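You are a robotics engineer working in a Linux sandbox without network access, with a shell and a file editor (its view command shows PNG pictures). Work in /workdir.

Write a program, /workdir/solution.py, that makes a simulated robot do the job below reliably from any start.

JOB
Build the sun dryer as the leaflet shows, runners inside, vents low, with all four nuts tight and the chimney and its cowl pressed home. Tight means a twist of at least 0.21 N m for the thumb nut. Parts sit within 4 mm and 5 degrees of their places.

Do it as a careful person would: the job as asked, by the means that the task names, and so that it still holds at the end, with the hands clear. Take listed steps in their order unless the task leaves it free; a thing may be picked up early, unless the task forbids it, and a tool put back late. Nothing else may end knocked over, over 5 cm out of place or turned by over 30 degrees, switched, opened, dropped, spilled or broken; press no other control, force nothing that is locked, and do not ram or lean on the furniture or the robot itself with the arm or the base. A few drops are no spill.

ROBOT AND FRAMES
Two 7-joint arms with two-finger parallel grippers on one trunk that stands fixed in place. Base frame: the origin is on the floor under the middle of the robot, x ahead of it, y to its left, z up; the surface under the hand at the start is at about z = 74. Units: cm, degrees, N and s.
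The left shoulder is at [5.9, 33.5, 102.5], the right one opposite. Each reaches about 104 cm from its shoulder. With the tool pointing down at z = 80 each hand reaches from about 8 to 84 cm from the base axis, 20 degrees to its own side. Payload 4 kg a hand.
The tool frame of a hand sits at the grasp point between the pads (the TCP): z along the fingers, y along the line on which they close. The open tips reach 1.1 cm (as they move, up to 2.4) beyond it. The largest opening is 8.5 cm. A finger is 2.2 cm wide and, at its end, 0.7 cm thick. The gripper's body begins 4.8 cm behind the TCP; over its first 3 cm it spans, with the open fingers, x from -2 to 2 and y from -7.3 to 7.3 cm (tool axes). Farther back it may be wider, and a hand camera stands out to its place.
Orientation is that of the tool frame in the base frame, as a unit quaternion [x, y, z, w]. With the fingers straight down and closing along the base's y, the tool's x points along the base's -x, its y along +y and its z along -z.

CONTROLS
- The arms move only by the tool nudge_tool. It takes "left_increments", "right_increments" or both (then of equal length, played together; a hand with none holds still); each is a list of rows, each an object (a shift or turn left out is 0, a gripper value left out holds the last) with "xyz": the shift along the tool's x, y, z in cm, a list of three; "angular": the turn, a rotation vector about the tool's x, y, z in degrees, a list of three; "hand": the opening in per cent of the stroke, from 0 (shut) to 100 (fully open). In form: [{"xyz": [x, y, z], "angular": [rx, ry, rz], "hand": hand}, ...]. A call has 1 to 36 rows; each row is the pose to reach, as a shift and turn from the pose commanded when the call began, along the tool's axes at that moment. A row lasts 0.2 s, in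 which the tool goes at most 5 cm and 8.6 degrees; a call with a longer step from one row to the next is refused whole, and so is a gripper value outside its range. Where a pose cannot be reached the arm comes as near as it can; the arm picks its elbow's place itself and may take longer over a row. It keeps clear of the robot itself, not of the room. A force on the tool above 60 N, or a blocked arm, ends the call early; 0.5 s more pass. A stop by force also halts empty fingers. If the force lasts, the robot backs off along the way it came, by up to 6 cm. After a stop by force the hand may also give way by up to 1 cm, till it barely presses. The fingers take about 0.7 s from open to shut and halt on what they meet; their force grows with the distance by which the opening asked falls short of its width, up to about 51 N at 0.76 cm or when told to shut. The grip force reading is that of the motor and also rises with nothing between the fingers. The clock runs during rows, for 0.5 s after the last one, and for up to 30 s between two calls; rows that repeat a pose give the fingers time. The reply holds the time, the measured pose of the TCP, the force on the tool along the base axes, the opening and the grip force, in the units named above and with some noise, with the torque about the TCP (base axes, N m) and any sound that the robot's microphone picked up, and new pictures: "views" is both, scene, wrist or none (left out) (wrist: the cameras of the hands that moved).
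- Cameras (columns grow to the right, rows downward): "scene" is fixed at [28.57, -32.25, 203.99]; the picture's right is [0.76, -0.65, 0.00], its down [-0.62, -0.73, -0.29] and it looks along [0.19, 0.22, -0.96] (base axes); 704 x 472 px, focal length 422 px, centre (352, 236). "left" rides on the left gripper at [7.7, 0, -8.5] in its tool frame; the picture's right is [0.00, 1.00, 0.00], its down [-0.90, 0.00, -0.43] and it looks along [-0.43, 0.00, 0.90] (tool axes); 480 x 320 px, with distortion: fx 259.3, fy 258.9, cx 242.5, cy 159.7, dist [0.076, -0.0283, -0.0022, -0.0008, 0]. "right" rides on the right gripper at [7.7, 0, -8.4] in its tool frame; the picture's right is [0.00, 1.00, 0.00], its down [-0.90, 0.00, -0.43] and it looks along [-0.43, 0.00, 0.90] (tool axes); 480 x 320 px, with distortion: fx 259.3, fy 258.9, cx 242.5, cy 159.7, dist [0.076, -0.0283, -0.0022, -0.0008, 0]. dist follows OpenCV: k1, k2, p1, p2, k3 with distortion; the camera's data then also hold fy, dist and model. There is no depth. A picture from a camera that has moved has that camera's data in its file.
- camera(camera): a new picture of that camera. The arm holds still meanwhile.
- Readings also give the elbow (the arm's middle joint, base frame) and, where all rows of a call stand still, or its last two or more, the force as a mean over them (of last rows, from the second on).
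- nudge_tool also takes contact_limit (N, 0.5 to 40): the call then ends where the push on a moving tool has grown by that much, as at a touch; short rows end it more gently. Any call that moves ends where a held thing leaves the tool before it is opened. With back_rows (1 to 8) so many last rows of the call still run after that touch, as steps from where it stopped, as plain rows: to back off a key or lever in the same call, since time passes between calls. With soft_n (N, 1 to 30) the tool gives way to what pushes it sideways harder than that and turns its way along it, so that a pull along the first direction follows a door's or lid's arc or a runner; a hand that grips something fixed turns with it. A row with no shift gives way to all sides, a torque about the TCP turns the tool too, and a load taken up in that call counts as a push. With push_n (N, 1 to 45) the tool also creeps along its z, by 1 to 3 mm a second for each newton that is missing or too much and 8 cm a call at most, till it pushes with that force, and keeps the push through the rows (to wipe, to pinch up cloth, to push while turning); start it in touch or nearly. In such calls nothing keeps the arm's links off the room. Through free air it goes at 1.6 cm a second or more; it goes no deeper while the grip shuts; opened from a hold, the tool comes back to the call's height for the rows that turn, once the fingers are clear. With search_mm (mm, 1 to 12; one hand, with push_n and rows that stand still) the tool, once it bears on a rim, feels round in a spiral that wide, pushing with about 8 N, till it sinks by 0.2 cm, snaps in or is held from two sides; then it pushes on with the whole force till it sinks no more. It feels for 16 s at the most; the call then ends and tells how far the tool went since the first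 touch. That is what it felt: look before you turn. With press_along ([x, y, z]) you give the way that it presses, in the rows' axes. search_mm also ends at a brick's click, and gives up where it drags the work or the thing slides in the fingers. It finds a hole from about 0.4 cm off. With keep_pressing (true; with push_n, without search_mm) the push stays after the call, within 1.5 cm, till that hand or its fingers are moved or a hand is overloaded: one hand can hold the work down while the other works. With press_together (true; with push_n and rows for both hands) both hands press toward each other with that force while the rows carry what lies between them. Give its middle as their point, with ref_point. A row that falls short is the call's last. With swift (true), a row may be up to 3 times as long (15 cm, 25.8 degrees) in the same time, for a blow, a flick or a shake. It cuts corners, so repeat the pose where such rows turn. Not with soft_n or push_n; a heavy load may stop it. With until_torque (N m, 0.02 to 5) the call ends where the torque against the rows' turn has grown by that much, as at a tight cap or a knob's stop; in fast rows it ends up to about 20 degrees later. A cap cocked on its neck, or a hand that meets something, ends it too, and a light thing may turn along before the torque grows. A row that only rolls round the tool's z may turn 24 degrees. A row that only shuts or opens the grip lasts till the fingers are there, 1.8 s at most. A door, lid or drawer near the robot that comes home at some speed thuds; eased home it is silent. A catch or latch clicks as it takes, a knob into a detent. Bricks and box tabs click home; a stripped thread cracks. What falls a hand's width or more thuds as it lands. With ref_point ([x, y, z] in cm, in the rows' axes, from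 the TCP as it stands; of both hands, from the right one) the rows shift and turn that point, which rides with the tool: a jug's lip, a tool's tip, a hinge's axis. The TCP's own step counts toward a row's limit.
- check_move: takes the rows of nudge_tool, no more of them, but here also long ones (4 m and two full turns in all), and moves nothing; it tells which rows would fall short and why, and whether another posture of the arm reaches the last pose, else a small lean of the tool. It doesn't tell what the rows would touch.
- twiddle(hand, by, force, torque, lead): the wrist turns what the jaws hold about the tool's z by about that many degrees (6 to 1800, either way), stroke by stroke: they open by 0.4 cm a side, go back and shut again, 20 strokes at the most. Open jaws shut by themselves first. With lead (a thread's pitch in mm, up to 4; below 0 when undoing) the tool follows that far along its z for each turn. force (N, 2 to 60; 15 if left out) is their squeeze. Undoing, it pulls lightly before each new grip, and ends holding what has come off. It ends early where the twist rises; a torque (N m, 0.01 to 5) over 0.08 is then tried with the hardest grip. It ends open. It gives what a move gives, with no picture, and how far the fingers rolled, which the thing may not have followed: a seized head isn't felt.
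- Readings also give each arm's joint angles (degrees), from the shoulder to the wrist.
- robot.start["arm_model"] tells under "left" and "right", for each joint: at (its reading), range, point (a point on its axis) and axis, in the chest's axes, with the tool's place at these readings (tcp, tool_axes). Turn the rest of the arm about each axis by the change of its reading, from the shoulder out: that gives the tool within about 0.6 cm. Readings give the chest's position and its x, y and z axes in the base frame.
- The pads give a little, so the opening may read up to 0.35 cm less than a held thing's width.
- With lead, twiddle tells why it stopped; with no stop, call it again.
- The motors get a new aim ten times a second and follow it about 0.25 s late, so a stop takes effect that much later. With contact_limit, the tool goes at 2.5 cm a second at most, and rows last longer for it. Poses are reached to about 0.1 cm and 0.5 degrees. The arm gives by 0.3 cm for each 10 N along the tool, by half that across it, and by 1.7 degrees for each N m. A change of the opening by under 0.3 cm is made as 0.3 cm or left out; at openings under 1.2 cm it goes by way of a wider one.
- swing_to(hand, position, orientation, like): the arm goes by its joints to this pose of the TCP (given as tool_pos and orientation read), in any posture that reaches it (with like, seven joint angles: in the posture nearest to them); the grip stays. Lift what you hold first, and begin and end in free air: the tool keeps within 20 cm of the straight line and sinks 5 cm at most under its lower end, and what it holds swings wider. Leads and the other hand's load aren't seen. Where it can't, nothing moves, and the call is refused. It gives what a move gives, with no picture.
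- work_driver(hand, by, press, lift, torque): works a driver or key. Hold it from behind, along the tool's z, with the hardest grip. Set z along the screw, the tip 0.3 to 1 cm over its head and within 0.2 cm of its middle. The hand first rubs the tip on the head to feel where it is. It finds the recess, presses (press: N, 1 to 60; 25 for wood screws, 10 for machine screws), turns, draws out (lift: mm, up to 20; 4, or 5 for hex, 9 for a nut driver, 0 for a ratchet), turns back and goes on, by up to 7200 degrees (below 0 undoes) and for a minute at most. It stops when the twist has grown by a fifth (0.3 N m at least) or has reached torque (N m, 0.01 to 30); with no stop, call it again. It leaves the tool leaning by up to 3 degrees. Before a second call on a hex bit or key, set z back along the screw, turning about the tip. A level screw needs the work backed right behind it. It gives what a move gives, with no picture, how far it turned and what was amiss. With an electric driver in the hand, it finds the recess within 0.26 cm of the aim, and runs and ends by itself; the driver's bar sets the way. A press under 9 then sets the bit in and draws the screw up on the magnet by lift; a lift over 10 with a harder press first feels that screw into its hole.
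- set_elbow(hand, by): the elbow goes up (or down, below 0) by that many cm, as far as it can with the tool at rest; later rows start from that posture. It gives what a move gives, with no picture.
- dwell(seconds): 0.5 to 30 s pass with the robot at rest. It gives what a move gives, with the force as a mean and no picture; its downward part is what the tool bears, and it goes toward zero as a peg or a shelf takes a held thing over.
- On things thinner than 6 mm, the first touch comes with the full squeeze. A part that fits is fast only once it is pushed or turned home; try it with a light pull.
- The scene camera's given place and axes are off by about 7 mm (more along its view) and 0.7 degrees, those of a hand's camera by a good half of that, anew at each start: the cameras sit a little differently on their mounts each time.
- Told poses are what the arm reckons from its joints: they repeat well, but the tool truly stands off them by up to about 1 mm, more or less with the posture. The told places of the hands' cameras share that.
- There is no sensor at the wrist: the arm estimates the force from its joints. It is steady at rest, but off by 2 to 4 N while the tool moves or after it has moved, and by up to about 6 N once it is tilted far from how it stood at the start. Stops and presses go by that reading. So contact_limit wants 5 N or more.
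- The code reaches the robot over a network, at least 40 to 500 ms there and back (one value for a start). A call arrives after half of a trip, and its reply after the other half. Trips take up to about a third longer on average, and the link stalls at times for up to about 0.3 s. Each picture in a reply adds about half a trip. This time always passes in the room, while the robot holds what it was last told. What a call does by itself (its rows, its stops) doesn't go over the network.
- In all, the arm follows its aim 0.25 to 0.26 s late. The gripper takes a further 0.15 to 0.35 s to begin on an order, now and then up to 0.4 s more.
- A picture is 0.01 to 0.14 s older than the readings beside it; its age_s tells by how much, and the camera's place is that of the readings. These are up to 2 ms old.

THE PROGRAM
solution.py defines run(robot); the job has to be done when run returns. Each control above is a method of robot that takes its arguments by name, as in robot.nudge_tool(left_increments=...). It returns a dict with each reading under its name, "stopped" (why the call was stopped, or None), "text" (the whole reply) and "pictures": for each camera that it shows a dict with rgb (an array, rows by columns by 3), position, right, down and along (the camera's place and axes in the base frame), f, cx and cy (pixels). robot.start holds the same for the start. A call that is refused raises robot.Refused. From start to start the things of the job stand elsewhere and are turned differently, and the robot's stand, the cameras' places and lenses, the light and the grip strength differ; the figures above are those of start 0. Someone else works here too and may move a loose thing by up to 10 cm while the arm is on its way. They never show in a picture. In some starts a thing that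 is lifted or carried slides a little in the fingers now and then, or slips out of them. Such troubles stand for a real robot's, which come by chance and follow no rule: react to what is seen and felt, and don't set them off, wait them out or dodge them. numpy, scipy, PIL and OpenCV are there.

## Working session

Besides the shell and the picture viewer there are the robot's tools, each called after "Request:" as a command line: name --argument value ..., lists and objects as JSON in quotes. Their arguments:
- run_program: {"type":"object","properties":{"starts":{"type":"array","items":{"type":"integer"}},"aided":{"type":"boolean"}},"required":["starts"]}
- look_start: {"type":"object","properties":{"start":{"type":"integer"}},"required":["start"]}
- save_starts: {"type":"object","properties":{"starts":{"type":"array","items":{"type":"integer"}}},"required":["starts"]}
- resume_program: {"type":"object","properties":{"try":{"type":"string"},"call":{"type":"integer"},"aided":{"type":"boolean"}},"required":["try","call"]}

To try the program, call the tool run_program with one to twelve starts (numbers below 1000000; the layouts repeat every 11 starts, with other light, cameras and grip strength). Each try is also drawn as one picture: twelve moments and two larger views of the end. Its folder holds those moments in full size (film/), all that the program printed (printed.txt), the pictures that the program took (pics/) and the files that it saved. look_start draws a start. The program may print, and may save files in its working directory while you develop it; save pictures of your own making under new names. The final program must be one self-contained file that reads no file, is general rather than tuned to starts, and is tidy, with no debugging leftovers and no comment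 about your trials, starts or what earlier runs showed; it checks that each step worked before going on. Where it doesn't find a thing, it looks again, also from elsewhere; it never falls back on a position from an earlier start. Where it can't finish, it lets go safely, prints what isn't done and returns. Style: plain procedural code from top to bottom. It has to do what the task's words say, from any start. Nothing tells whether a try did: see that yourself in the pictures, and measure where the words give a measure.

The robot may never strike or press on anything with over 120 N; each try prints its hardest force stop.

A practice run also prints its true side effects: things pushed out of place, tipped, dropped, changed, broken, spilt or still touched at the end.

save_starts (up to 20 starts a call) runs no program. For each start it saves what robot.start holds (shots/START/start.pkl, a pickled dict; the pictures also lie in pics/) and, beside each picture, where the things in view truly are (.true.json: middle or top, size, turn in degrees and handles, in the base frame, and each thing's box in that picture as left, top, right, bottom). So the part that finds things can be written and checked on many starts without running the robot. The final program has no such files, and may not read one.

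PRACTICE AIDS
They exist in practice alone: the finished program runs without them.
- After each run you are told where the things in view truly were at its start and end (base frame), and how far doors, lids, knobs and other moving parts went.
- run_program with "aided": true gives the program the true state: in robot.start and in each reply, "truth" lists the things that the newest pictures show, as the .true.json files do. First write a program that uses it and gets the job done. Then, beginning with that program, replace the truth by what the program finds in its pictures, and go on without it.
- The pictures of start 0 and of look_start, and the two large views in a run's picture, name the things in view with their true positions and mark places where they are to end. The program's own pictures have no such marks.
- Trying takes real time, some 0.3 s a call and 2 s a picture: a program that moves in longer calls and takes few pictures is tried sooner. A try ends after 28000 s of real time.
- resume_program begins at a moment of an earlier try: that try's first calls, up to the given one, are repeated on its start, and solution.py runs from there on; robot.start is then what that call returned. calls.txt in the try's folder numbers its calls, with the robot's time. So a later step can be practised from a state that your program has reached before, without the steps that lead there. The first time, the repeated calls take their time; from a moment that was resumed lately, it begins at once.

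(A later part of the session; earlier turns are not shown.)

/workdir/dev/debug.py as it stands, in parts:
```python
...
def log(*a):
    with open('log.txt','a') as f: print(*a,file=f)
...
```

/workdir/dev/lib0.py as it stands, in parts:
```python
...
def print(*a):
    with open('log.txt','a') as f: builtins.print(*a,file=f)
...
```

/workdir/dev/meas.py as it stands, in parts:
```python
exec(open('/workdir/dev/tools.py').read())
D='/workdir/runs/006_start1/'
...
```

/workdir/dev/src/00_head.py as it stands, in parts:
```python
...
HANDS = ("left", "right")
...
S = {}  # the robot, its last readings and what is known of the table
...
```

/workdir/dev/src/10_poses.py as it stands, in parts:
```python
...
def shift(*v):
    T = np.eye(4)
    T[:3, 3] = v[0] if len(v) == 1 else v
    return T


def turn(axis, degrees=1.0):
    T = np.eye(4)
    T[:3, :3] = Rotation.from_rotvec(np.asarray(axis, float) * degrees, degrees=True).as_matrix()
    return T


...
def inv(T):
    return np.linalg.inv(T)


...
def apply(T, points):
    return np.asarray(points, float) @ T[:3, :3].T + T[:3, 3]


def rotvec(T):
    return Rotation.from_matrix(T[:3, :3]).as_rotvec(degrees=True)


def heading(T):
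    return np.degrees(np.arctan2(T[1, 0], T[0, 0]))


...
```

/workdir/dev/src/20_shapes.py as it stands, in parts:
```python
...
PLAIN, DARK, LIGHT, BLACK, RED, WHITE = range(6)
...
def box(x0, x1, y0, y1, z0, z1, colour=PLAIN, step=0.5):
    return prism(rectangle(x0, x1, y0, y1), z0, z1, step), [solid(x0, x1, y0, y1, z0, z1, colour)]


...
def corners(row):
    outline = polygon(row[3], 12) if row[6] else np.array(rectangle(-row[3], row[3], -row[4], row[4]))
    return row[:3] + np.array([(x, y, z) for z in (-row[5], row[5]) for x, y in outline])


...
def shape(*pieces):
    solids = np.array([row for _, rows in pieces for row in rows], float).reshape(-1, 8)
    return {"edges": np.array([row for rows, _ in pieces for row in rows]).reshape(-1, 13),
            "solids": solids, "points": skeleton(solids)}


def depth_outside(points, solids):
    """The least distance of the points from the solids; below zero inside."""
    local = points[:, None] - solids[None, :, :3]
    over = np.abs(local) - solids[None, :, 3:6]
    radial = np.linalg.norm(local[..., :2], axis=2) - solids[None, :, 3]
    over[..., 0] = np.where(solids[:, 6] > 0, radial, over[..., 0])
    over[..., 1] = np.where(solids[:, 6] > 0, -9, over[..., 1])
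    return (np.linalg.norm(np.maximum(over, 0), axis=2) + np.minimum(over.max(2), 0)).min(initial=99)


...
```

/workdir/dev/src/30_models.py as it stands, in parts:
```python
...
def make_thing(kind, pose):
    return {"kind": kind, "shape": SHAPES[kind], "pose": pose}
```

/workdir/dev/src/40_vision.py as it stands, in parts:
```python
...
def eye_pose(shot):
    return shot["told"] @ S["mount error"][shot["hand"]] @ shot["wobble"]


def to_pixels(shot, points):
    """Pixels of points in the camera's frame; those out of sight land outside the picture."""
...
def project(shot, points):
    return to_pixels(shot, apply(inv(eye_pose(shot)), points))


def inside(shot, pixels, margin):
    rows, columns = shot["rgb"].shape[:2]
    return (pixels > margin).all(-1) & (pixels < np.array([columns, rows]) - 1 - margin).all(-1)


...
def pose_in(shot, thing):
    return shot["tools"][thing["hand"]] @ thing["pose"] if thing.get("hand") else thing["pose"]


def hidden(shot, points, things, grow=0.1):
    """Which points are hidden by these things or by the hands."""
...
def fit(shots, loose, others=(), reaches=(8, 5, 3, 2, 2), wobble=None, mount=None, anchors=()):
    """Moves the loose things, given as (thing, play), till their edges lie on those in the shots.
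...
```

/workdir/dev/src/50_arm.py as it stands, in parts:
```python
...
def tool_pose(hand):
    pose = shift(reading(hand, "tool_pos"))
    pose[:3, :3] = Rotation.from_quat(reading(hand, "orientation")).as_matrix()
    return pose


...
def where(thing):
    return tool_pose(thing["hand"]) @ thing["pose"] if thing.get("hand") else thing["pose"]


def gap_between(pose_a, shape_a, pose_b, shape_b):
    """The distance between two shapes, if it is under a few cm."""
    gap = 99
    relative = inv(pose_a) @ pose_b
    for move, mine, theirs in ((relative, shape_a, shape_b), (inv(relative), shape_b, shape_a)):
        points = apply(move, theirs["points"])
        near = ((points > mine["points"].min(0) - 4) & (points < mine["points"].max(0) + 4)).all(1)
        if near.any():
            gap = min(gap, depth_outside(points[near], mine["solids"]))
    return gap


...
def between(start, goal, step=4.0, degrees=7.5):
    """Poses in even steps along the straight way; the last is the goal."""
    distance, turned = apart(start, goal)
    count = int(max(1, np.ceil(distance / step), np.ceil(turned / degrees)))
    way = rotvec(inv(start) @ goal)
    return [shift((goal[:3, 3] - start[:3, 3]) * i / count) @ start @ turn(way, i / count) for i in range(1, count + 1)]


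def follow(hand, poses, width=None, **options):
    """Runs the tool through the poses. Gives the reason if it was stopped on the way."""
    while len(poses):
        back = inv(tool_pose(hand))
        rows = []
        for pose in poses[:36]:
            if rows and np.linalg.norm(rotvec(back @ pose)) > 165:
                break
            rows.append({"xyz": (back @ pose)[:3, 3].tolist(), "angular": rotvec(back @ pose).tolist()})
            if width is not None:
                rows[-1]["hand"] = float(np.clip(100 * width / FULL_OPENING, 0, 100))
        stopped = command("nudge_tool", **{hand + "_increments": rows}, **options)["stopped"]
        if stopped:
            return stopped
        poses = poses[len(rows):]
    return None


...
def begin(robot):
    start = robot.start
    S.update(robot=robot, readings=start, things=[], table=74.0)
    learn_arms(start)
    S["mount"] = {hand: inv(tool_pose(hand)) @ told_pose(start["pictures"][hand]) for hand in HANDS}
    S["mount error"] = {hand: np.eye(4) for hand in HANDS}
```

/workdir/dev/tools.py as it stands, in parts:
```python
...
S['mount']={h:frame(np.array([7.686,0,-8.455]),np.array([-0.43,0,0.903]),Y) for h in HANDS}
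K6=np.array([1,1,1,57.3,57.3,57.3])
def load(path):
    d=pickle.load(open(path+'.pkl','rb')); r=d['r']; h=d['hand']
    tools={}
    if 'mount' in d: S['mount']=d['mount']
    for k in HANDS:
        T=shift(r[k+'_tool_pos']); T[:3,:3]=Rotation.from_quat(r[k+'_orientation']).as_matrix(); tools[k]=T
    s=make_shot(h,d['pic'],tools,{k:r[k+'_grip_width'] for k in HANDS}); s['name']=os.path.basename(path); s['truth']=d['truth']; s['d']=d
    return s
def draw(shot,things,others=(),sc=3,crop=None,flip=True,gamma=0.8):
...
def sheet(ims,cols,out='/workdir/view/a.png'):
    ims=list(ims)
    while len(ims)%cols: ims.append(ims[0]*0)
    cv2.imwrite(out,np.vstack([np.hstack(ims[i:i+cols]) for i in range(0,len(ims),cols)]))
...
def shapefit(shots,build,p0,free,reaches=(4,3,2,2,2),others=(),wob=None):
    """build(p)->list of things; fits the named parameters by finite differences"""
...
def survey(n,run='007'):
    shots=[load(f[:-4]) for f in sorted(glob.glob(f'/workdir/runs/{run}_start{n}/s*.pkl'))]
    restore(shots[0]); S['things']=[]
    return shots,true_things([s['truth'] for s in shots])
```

View /workdir/view/a.png

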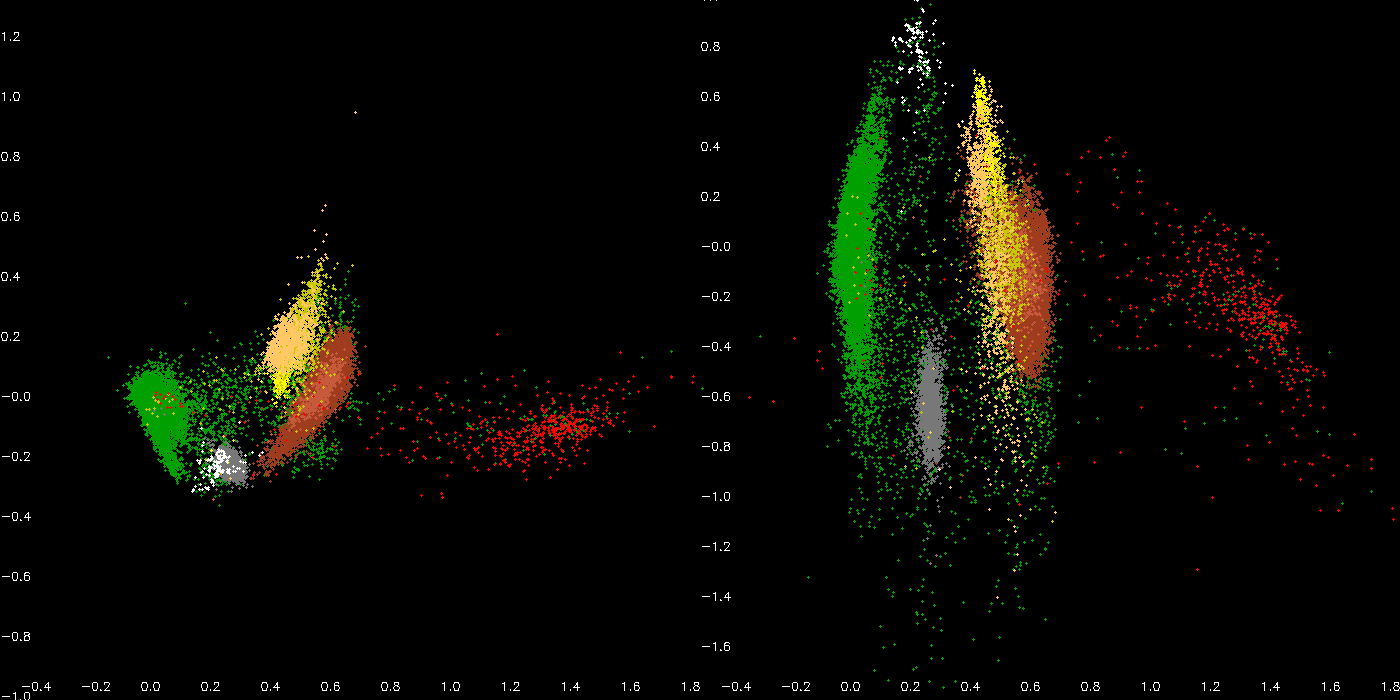

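```bash
cd /workdir; cat > dev/src/45_search.py <<'EOF'
# ---------------------------------------------------------------- searching in pictures

CELL = 0.4
WORK_AREA = (20, 104, -88, 60)


def colour_classes(shot):
    """Each pixel's colour, judged against the green of the table, and whether the hands leave it free."""
    if "colours" not in shot:
        rgb = cv2.GaussianBlur(shot["rgb"], (0, 0), 0.7) + 1
        green = (rgb[..., 1] > 1.12 * rgb[..., 0]) & (rgb[..., 1] > 1.08 * rgb[..., 2])
        if green.mean() > 0.08:
            S["green"][shot["hand"]] = np.median(rgb[green], 0)
        tone = np.log(rgb / S["green"][shot["hand"]])
        warm, yellow, bright = tone[..., 0] - tone[..., 1], tone[..., 1] - tone[..., 2], tone.mean(2)
        grey = (warm > 0.15) & (warm < 0.36) & (yellow < -0.1)
        shot["colours"] = np.select([warm > 0.85, grey & (bright < -0.15), grey, warm < 0.36, yellow > 1.6 * (warm - 0.46)],
                                    [RED, BLACK, WHITE, PLAIN, LIGHT], DARK)
        fx, fy, cx, cy, *distortion = shot["lens"]
        rows, columns = rgb.shape[:2]
        pixels = np.stack(np.meshgrid(np.arange(2.0, columns, 4), np.arange(2.0, rows, 4)), -1)
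        rays = cv2.undistortPoints(pixels.reshape(-1, 1, 2), np.array([[fx, 0, cx], [0, fy, cy], [0, 0, 1]]), np.array(distortion))
        covered = hidden(shot, apply(eye_pose(shot), 60 * np.c_[rays[:, 0], np.ones(len(rays))]), []).reshape(pixels.shape[:2])
        shot["free"] = cv2.resize((~ndimage.binary_dilation(covered)).astype(np.float32), (columns, rows))
    return shot["colours"], shot["free"]


def unexplained(shot, colour, known):
    """Two layers: the pixels of this colour that no known thing accounts for, and the pixels that have a say."""
    colours, free = colour_classes(shot)
    free = free.copy()
    for thing in known:
        solids = thing["shape"]["solids"]
        view = inv(eye_pose(shot)) @ pose_in(shot, thing)
        for row in solids[solids[:, 7] == colour]:
            seen = apply(view, corners(row + [0, 0, 0, 0.25, 0.25, 0.25, 0, 0]))
            if (seen[:, 2] > 0.7 * np.linalg.norm(seen[:, :2], axis=1)).all():
                cv2.fillConvexPoly(free, cv2.convexHull(to_pixels(shot, seen).astype(np.int32)), 0)
    return np.stack([free * (colours == colour), free], -1)


def evidence(shots, layers, grid, height):
    """For each cell of the grid the share of the shots that show the colour at that height."""
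    points = np.concatenate([grid, np.full(grid.shape[:2] + (1,), height)], -1)
    total = np.zeros(grid.shape, np.float32)
    for shot, layer in zip(shots, layers):
        total += cv2.remap(layer, project(shot, points).astype(np.float32), None, cv2.INTER_LINEAR)
    return total[..., 0] / np.maximum(total[..., 1], 0.5)


def cross_section(group, colour, grid, height):
    points = np.c_[grid.reshape(-1, 2), np.full(grid.size // 2, height)]
    covered = np.zeros(len(points), bool)
    for thing in group:
        solids = thing["shape"]["solids"]
        covered |= distances(apply(inv(thing["pose"]), points), solids[solids[:, 7] == colour]) < 0.1
    return covered.reshape(grid.shape[:2])


def matches(shots, group, known, area=WORK_AREA, yaws=range(0, 360, 4), count=3):
    """The likeliest moves over the table that bring a rigid group of things onto its colours, with their scores."""
    pivot = shift(group[0]["pose"][:3, 3] * [1, 1, 0])
    spots = {}
    for thing in group:
        for row in thing["shape"]["solids"]:
            spots.setdefault(int(row[7]), []).extend(apply(inv(pivot) @ thing["pose"], corners(row)))
    half = int((np.linalg.norm(np.vstack(list(spots.values()))[:, :2], axis=1).max() + 2.5) / CELL)
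    own = np.stack(np.meshgrid(*2 * [CELL * np.arange(-half, half + 1)]), -1) + pivot[:2, 3]
    grid = np.stack(np.meshgrid(np.arange(area[0], area[1], CELL), np.arange(area[2], area[3], CELL)), -1)
    sections = []
    for colour, points in spots.items():
        low, high = np.array(points)[:, 2].min(), np.array(points)[:, 2].max()
        if colour != PLAIN:
            layers = [unexplained(shot, colour, known) for shot in shots]
            for height in np.linspace(high - 0.05, 0.3 * high + 0.7 * low, min(3, int(1 + high - low))):
                body = cross_section(group, colour, own, height)
                outside = ndimage.distance_transform_edt(~body) * CELL
                band = (outside > 0.7) & (outside < 2)
                if body.any():
                    sections.append((evidence(shots, layers, grid, height), (body / body.sum() - band / band.sum()).astype(np.float32)))
    scores = []
    for yaw in yaws:
        spun = cv2.getRotationMatrix2D((half, half), -yaw, 1)
        scores.append(sum(cv2.filter2D(seen, -1, cv2.warpAffine(pattern, spun, pattern.shape), borderType=cv2.BORDER_CONSTANT)
                          for seen, pattern in sections) / len(sections))
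    best, best_yaw = np.max(scores, 0), np.array(yaws)[np.argmax(scores, 0)]
    found = []
    for _ in range(count):
        cell = np.unravel_index(best.argmax(), best.shape)
        found.append((shift(*grid[cell], 0) @ turn(Z, best_yaw[cell]) @ inv(pivot), float(best[cell])))
        best[np.linalg.norm(grid - grid[cell], axis=2) < 2.5] = -1
    return found


EOF
python3 - <<'EOF'
import re
p='/workdir/dev/src/20_shapes.py'; s=open(p).read()
s=s.replace('''def depth_outside(points, solids):
    """The least distance of the points from the solids; below zero inside."""''','''def distances(points, solids):
    """How far each point is from the nearest of the solids; below zero inside."""''').replace(".min(initial=99)",".min(1, initial=99)")
open(p,'w').write(s)
p='/workdir/dev/src/50_arm.py'; s=open(p).read()
s=s.replace('depth_outside(points[near], mine["solids"]))','distances(points[near], mine["solids"]).min())')
s=s.replace('''    S["mount error"] = {hand: np.eye(4) for hand in HANDS}
''','''    S["mount error"] = {hand: np.eye(4) for hand in HANDS}
    S["green"] = {hand: np.array([98.0, 122, 95]) for hand in HANDS}
''')
s=s.replace('''    """Runs the tool through the poses. Gives the reason if it was stopped on the way."""
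    while len(poses):
        back = inv(tool_pose(hand))
''','''    """Runs the tool through the poses. Gives the reason if it was stopped on the way."""
    while len(poses):
        back = inv(tool_pose(hand))
        poses = [pose for a, b in zip([tool_pose(hand)] + poses, poses) for pose in between(a, b, 4.9, 8.4)]
''')
open(p,'w').write(s)
p='/workdir/dev/tools.py'; s=open(p).read()
s=s.replace("K6=np.array","S['green']={h:np.array([98.,122,95]) for h in HANDS}\nK6=np.array")
s+='''
PAL=np.array([(60,110,60),(30,60,130),(80,220,240),(0,0,0),(0,0,255),(255,255,255)],np.uint8)
def classim(s):
    c,f=colour_classes(s); im=PAL[c]; im[f<0.5]=(160,80,160); im=np.ascontiguousarray(im[::-1,::-1]); return im
'''
open(p,'w').write(s)
EOF
cat > dev/t.py <<'EOF'
from tools import *
import time
shots,th=survey(8)
ims=[]
for i in (0,3,4,6,10,12):
    ims+=[draw(shots[i],[],sc=1),classim(shots[i])]
sheet(ims,4)
EOF
cd dev; python3 t.py
```

```text
(no output)
```

View /workdir/view/a.png

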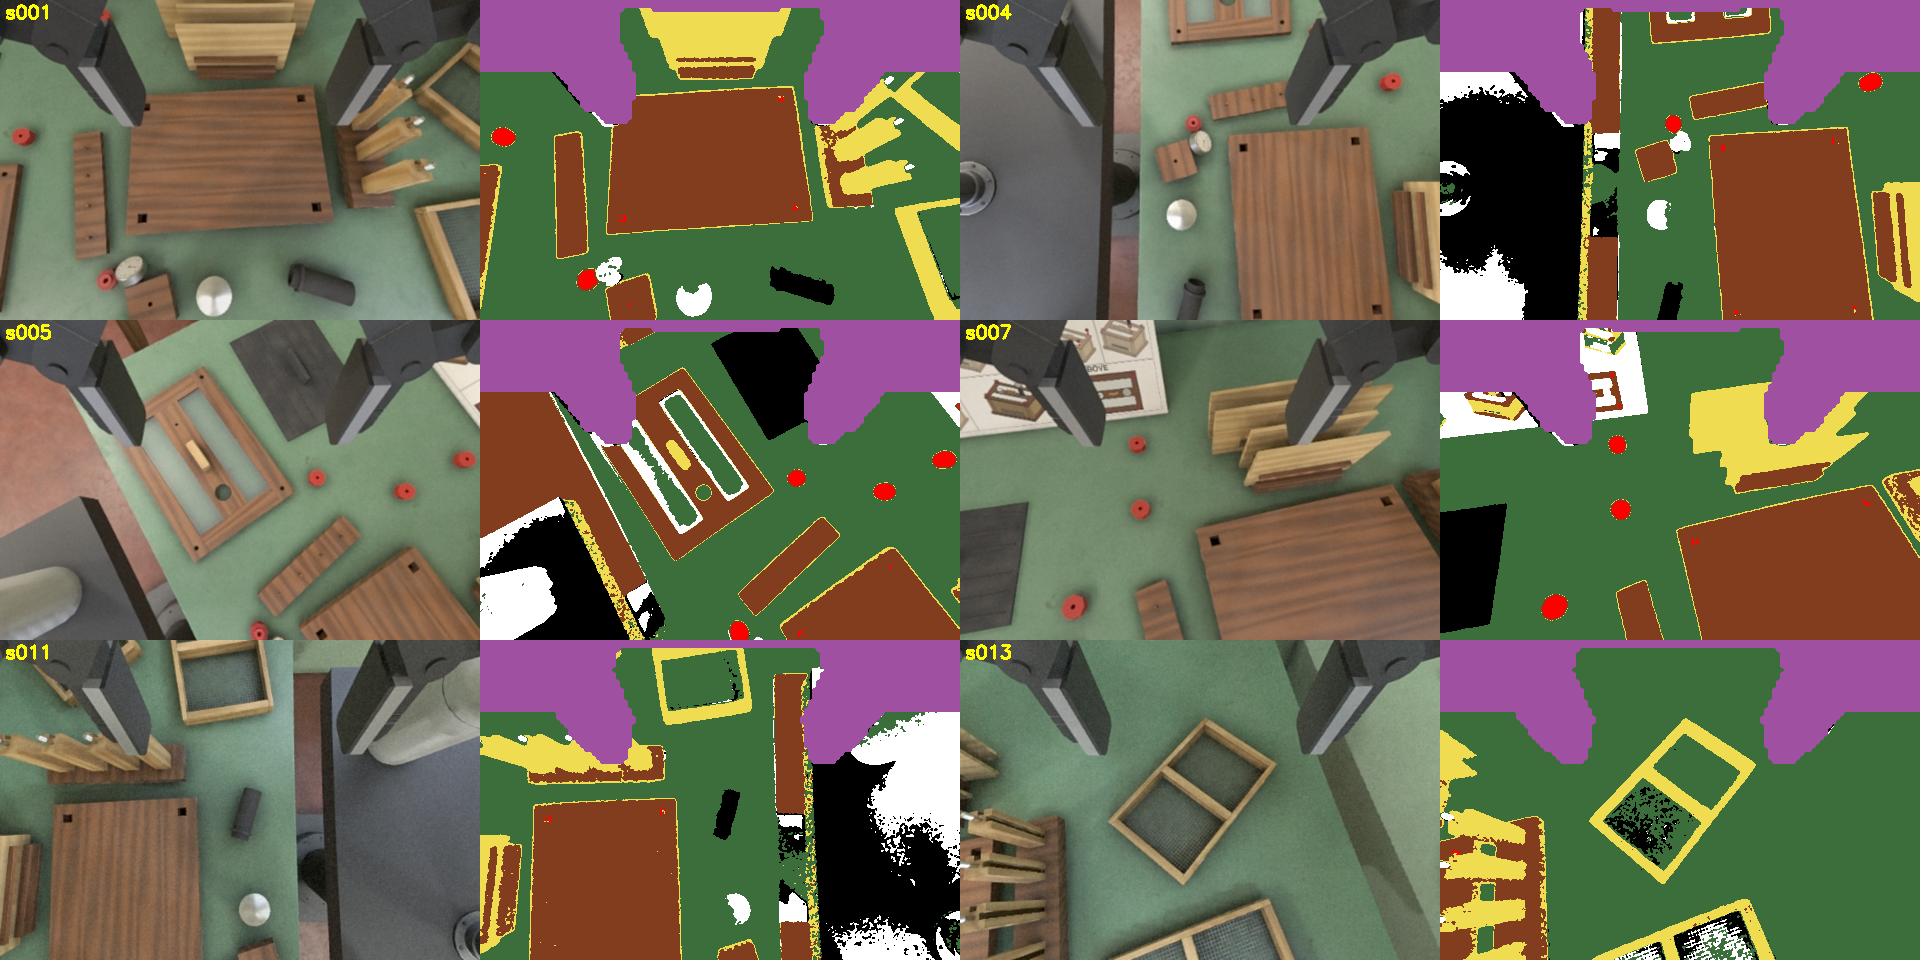

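```bash
cd /workdir; python3 - <<'EOF'
p='/workdir/dev/src/45_search.py'; s=open(p).read()
s=s.replace("np.select([warm > 0.85, grey","np.select([(warm > 0.85) & (bright > -1.4), grey")
s=s.replace("for row in solids[solids[:, 7] == colour]:\n            seen","for row in solids[np.isin(solids[:, 7], (colour, PLAIN))]:\n            seen")
open(p,'w').write(s)
EOF
cat > dev/t.py <<'EOF'
from tools import *
import time
def group(kind):
    T=74
    if kind=='posts': return [make_thing('post rack',shift(0,0,T))]+[make_thing('post',shift(0,y,T+2.6)) for y in (-7.8,-2.6,2.6,7.8)]
    if kind=='walls': return [make_thing('wall rack',shift(0,0,T))]+[make_thing(k,shift(0,y,T+.8)) for k,y in (('end wall',5.1),('end wall',1.7),('vented wall',-1.7),('vented wall',-5.1))]
    if kind=='chimney': return [make_thing(kind,shift(-3.2,0,T+1.8)@turn(Y,92))]
    return [make_thing(kind,shift(0,0,T+2.4*(kind=='base')))]
out={}
for n in map(int,sys.argv[1:]):
    shots,th=survey(n); known=[]
    for kind in ['base','posts','walls','lid','heat plate','screen','screen','nut','nut','nut','nut','chimney','cowl','thermometer','nut stand','block']:
        t0=time.time(); g=group(kind)
        m=matches(shots,g,known,yaws=[0] if kind in('nut','cowl','thermometer') else range(0,360,4) if kind=='walls' else range(0,180,4))
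        g=[{**t,'pose':m[0][0]@t['pose']} for t in g]; known+=g
        t=g[min(1,len(g)-1)]; d=[(np.linalg.norm(o['pose'][:2,3]-t['pose'][:2,3]),(heading(o['pose'])-heading(t['pose'])+90)%180-90) for o in th if o['kind']==t['kind']]
        print(n,kind,np.round(m[0][0][:2,3],1),round(heading(m[0][0])),[round(x[1],2) for x in m],np.round(min(d),1) if d else '','%.1fs'%(time.time()-t0))
    pickle.dump([(t['kind'],t['pose']) for t in known],open(f'/workdir/view/found{n}.pk','wb'))
EOF
cd dev; python3 t.py 0 8
```

```text
0 base [ 49.2 -10. ] 96 [0.89, 0.62, 0.56] [ 0.1 -1. ] 1.3s
0 posts [39.2 44.8] 4 [0.38, 0.37, 0.31] [70.3 86. ] 1.1s
0 walls [52.8 -1.2] 4 [0.23, 0.21, 0.17] [ 20.3 -79. ] 1.8s
0 lid [ 32.  -66.4] 0 [0.46, 0.45, 0.45] [107.3 -84. ] 0.9s
0 heat plate [ 39.2 -52.8] 8 [0.54, 0.53, 0.49] [90.2 83. ] 0.5s
0 screen [ 35.6 -54.8] 92 [0.63, 0.61, 0.47] [0.4 2. ] 0.5s
0 screen [ 68.4 -53.6] 124 [0.61, 0.39, 0.37] [0.4 2. ] 0.5s
0 nut [46.8 13.2] 0 [0.79, 0.75, 0.74] [  0.1 -65. ] 0.1s
0 nut [24.8 11.6] 0 [0.75, 0.74, 0.7] [ 0.5 51. ] 0.1s
0 nut [54.  16.4] 0 [0.74, 0.7, 0.12] [  7.8 -65. ] 0.1s
0 nut [78. 20.] 0 [0.7, 0.12, 0.11] [ 31.9 -65. ] 0.1s
0 chimney [ 38.5 -34.3] 164 [0.64, 0.51, 0.49]  0.5s
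0 cowl [101.2  22.4] 0 [0.73, 0.72, 0.72]  0.1s
0 thermometer [35.2 16. ] 0 [0.84, 0.84, 0.73] [ 0.1 45. ] 0.1s
0 nut stand [52.8 11.2] 0 [0.8, 0.67, 0.66]  0.4s
0 block [31.2  0. ] 0 [0.87, 0.61, 0.58]  0.5s
8 base [50.8 -6.4] 92 [0.9, 0.61, 0.58] [0.1 1. ] 1.0s
8 posts [ 53.2 -28. ] 92 [0.46, 0.36, 0.33] [0.3 0. ] 1.1s
8 walls [54.   2.8] -88 [0.27, 0.24, 0.23] [13.8 -2. ] 1.8s
8 lid [38.  41.2] 96 [0.79, 0.47, 0.42] [ 0.3 -2. ] 0.9s
8 heat plate [ 32.4 -54.8] 96 [0.59, 0.56, 0.54] [106.7  -8. ] 0.5s
8 screen [ 36.8 -49.6] 100 [0.81, 0.74, 0.52] [ 0.1 -1. ] 0.5s
8 screen [ 64.4 -53.6] 132 [0.74, 0.44, 0.44] [ 0.2 -1. ] 0.5s
8 nut [54.4 27.2] 0 [0.8, 0.79, 0.76] [26.4 74. ] 0.1s
8 nut [66.4 17.6] 0 [0.79, 0.76, 0.62] [12.3 74. ] 0.1s
8 nut [78.4 17.2] 0 [0.76, 0.62, 0.11] [ 0.4 74. ] 0.1s
8 nut [32.4 10.8] 0 [0.62, 0.11, 0.1] [ 0.1 68. ] 0.1s
8 chimney [ 31.6 -19.7] 76 [0.72, 0.49, 0.47]  0.5s
8 cowl [102.4  12.4] 0 [0.8, 0.76, 0.75]  0.1s
8 thermometer [30.  -4.8] 0 [0.8, 0.74, 0.68] [ 12.3 -83. ] 0.1s
8 nut stand [45.2 15.2] 12 [0.89, 0.73, 0.69]  0.4s
8 block [29.2  4. ] 20 [0.84, 0.72, 0.53]  0.5s
```

```bash
cd /workdir; cat > dev/t.py <<'EOF'
from tools import *
ims=[]
for n in range(11):
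    shots,th=survey(n)
    xs=np.arange(20,112,0.2); ys=np.arange(62,-92,-0.2)
    P=np.stack(list(np.meshgrid(xs,ys))+[np.full((len(ys),len(xs)),74.)],-1)
    acc=np.zeros(P.shape); best=np.full(P.shape[:2],-1e9)
    for s in shots:
        px=project(s,P).astype(np.float32); c,f=colour_classes(s)
        fr=cv2.remap(f,px,None,cv2.INTER_LINEAR)>0.99
        e=eye_pose(s)[:3,3]; sc=np.where(fr,-np.linalg.norm(P[...,:2]-e[:2],axis=2)/(e[2]-74),-1e9)
        im=cv2.remap(s['rgb'][:,:,::-1].copy(),px,None,cv2.INTER_LINEAR)
        k=sc>best; acc[k]=im[k]; best[k]=sc[k]
    im=np.ascontiguousarray(np.rot90(acc.astype(np.uint8)))
    im=cv2.resize(im,None,fx=0.66,fy=0.66,interpolation=cv2.INTER_AREA)
    for x in range(30,111,10): cv2.putText(im,str(x),(0,int((112-x)*3.3)+4),0,0.35,(0,255,255))
    for y in range(-80,61,20): cv2.putText(im,str(y),(int((62-y)*3.3)-8,10),0,0.35,(0,255,255))
    cv2.putText(im,'L%d'%n,(30,40),0,0.8,(255,255,255),2); ims.append(im)
sheet(ims,3)
EOF
cd dev; python3 t.py
```

```text
(no output)
```

View /workdir/view/a.png

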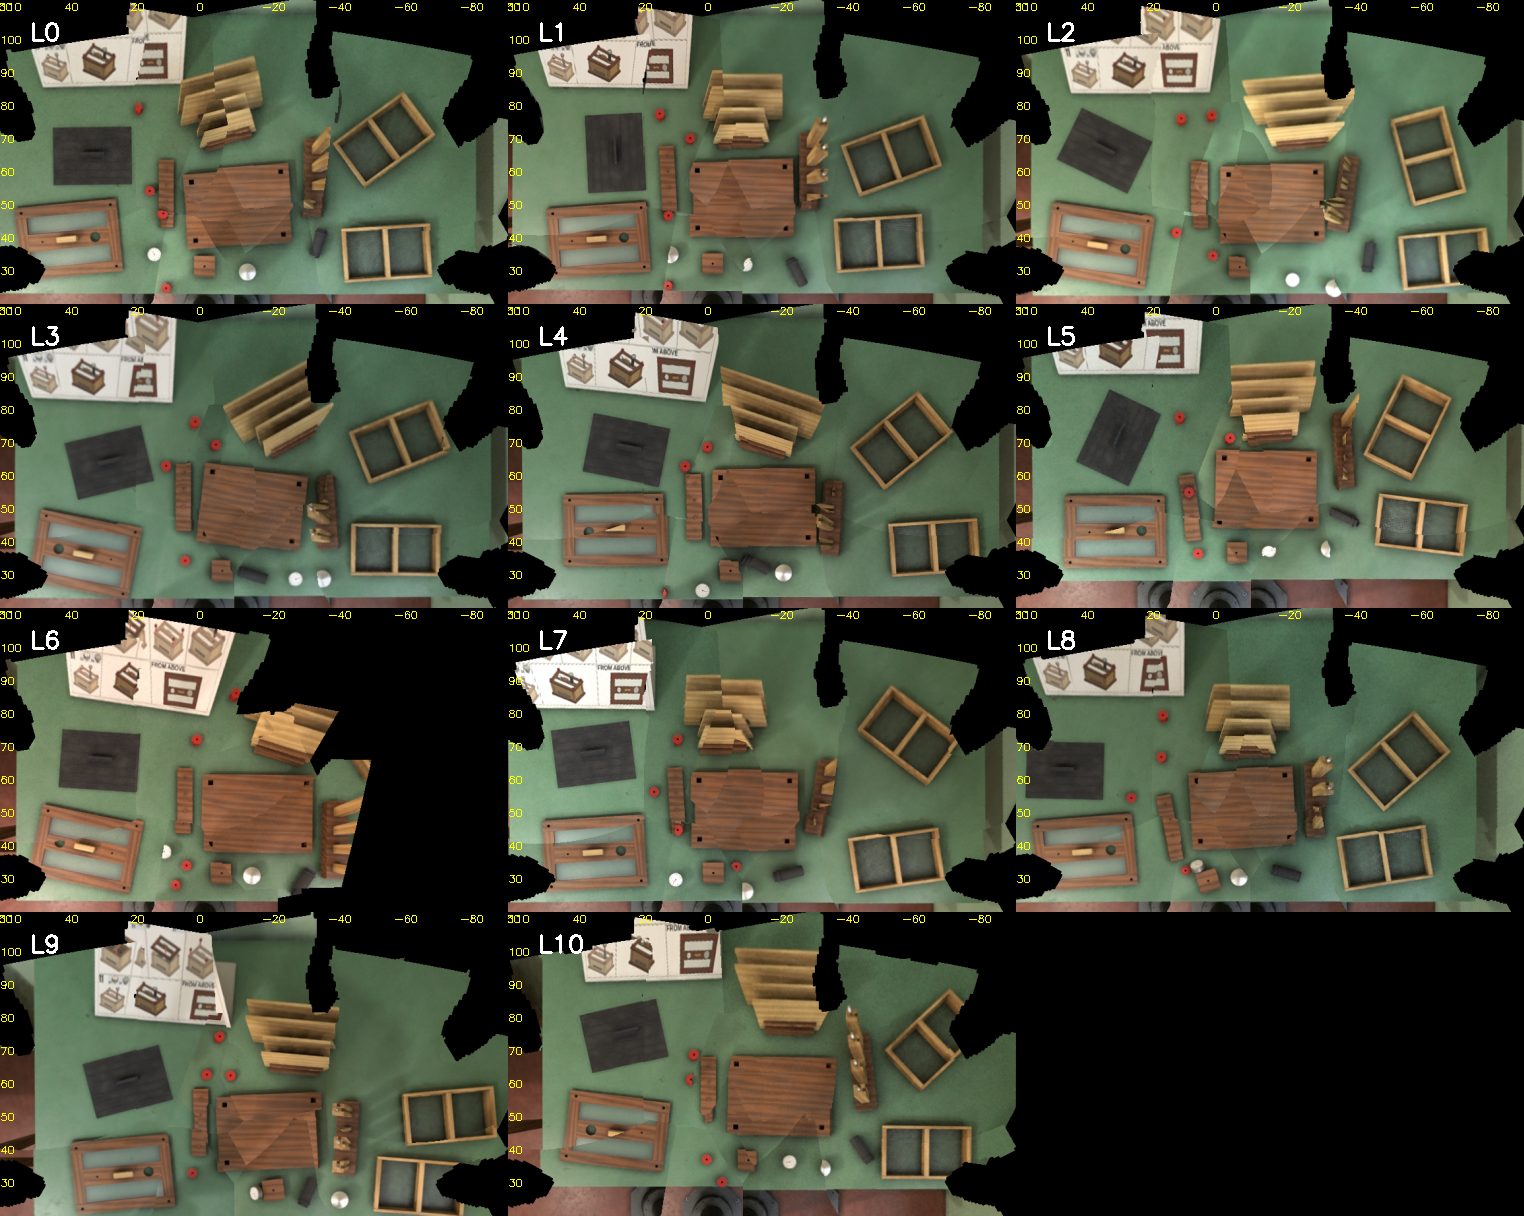

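```bash
cd /workdir; cat > dev/t.py <<'EOF'
from tools import *
shots,th=survey(8)
found=[make_thing(k,p) for k,p in pickle.load(open('/workdir/view/found8.pk','rb'))]
base=found[0]
print(fit([s for s in shots],[(base,(1,1,.3,1,1,3))],th[1:],(12,8,5,3,2,2),wobble=(.05,.05,.05,.1,.1,.1),mount=(.4,.4,.4,1,1,1)))
print(base['pose'][:3,3],rotvec(base['pose']))
def leaf(p): return [{'shape':shape(box(0,0.3,-p['w'],p['w'],0,p['h'],WHITE,1)),'pose':shift(p['x'],p['y'],74+p['z'])@turn(Z,p['yaw'])@turn(Y,p['lean'])}]
p=shapefit(shots,leaf,dict(x=85,y=31,z=0,yaw=0,lean=20,w=21,h=29.7),['x','y','yaw','lean','w'],(14,10,8,5,3,2,2))
def mk(p): return [{'shape':shape(box(-p['a'],p['a'],-p['b'],p['b'],0,p['h'],DARK,.4)),'pose':shift(p['x'],p['y'],74)@turn(Z,p['yaw'])}]
q=shapefit(shots,mk,dict(x=45.2,y=15.2,yaw=12,a=9.5,b=2.2,h=1.2),['x','y','yaw','a','b','h'],(6,5,3,2,2,2),others=th)
r=shapefit(shots,mk,dict(x=29.2,y=4,yaw=20,a=3,b=3,h=2.4),['x','y','yaw','a','b','h'],(6,5,3,2,2,2),others=th)
sheet([draw(shots[i],leaf(p)+mk(q)+mk(r),sc=2) for i in (0,5,6,13)],2)
EOF
cd dev; python3 t.py
```

```text
[np.float64(0.9916317991631799)]
[50.96  -6.432 76.392] [ 0.056 -0.027 93.104]
x=86.013(0.017)  y=31.794(0.042)  yaw=-0.799(0.073)  lean=20.239(0.400)  w=20.994(0.042) | med 0.265
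x=45.526(0.005)  y=15.389(0.004)  yaw=10.521(0.026)  a=9.968(0.006)  b=2.172(0.003)  h=1.159(0.008) | med 0.164
x=29.493(0.012)  y=4.108(0.010)  yaw=17.470(0.191)  a=2.980(0.010)  b=2.997(0.010)  h=1.994(0.024) | med 0.202
```

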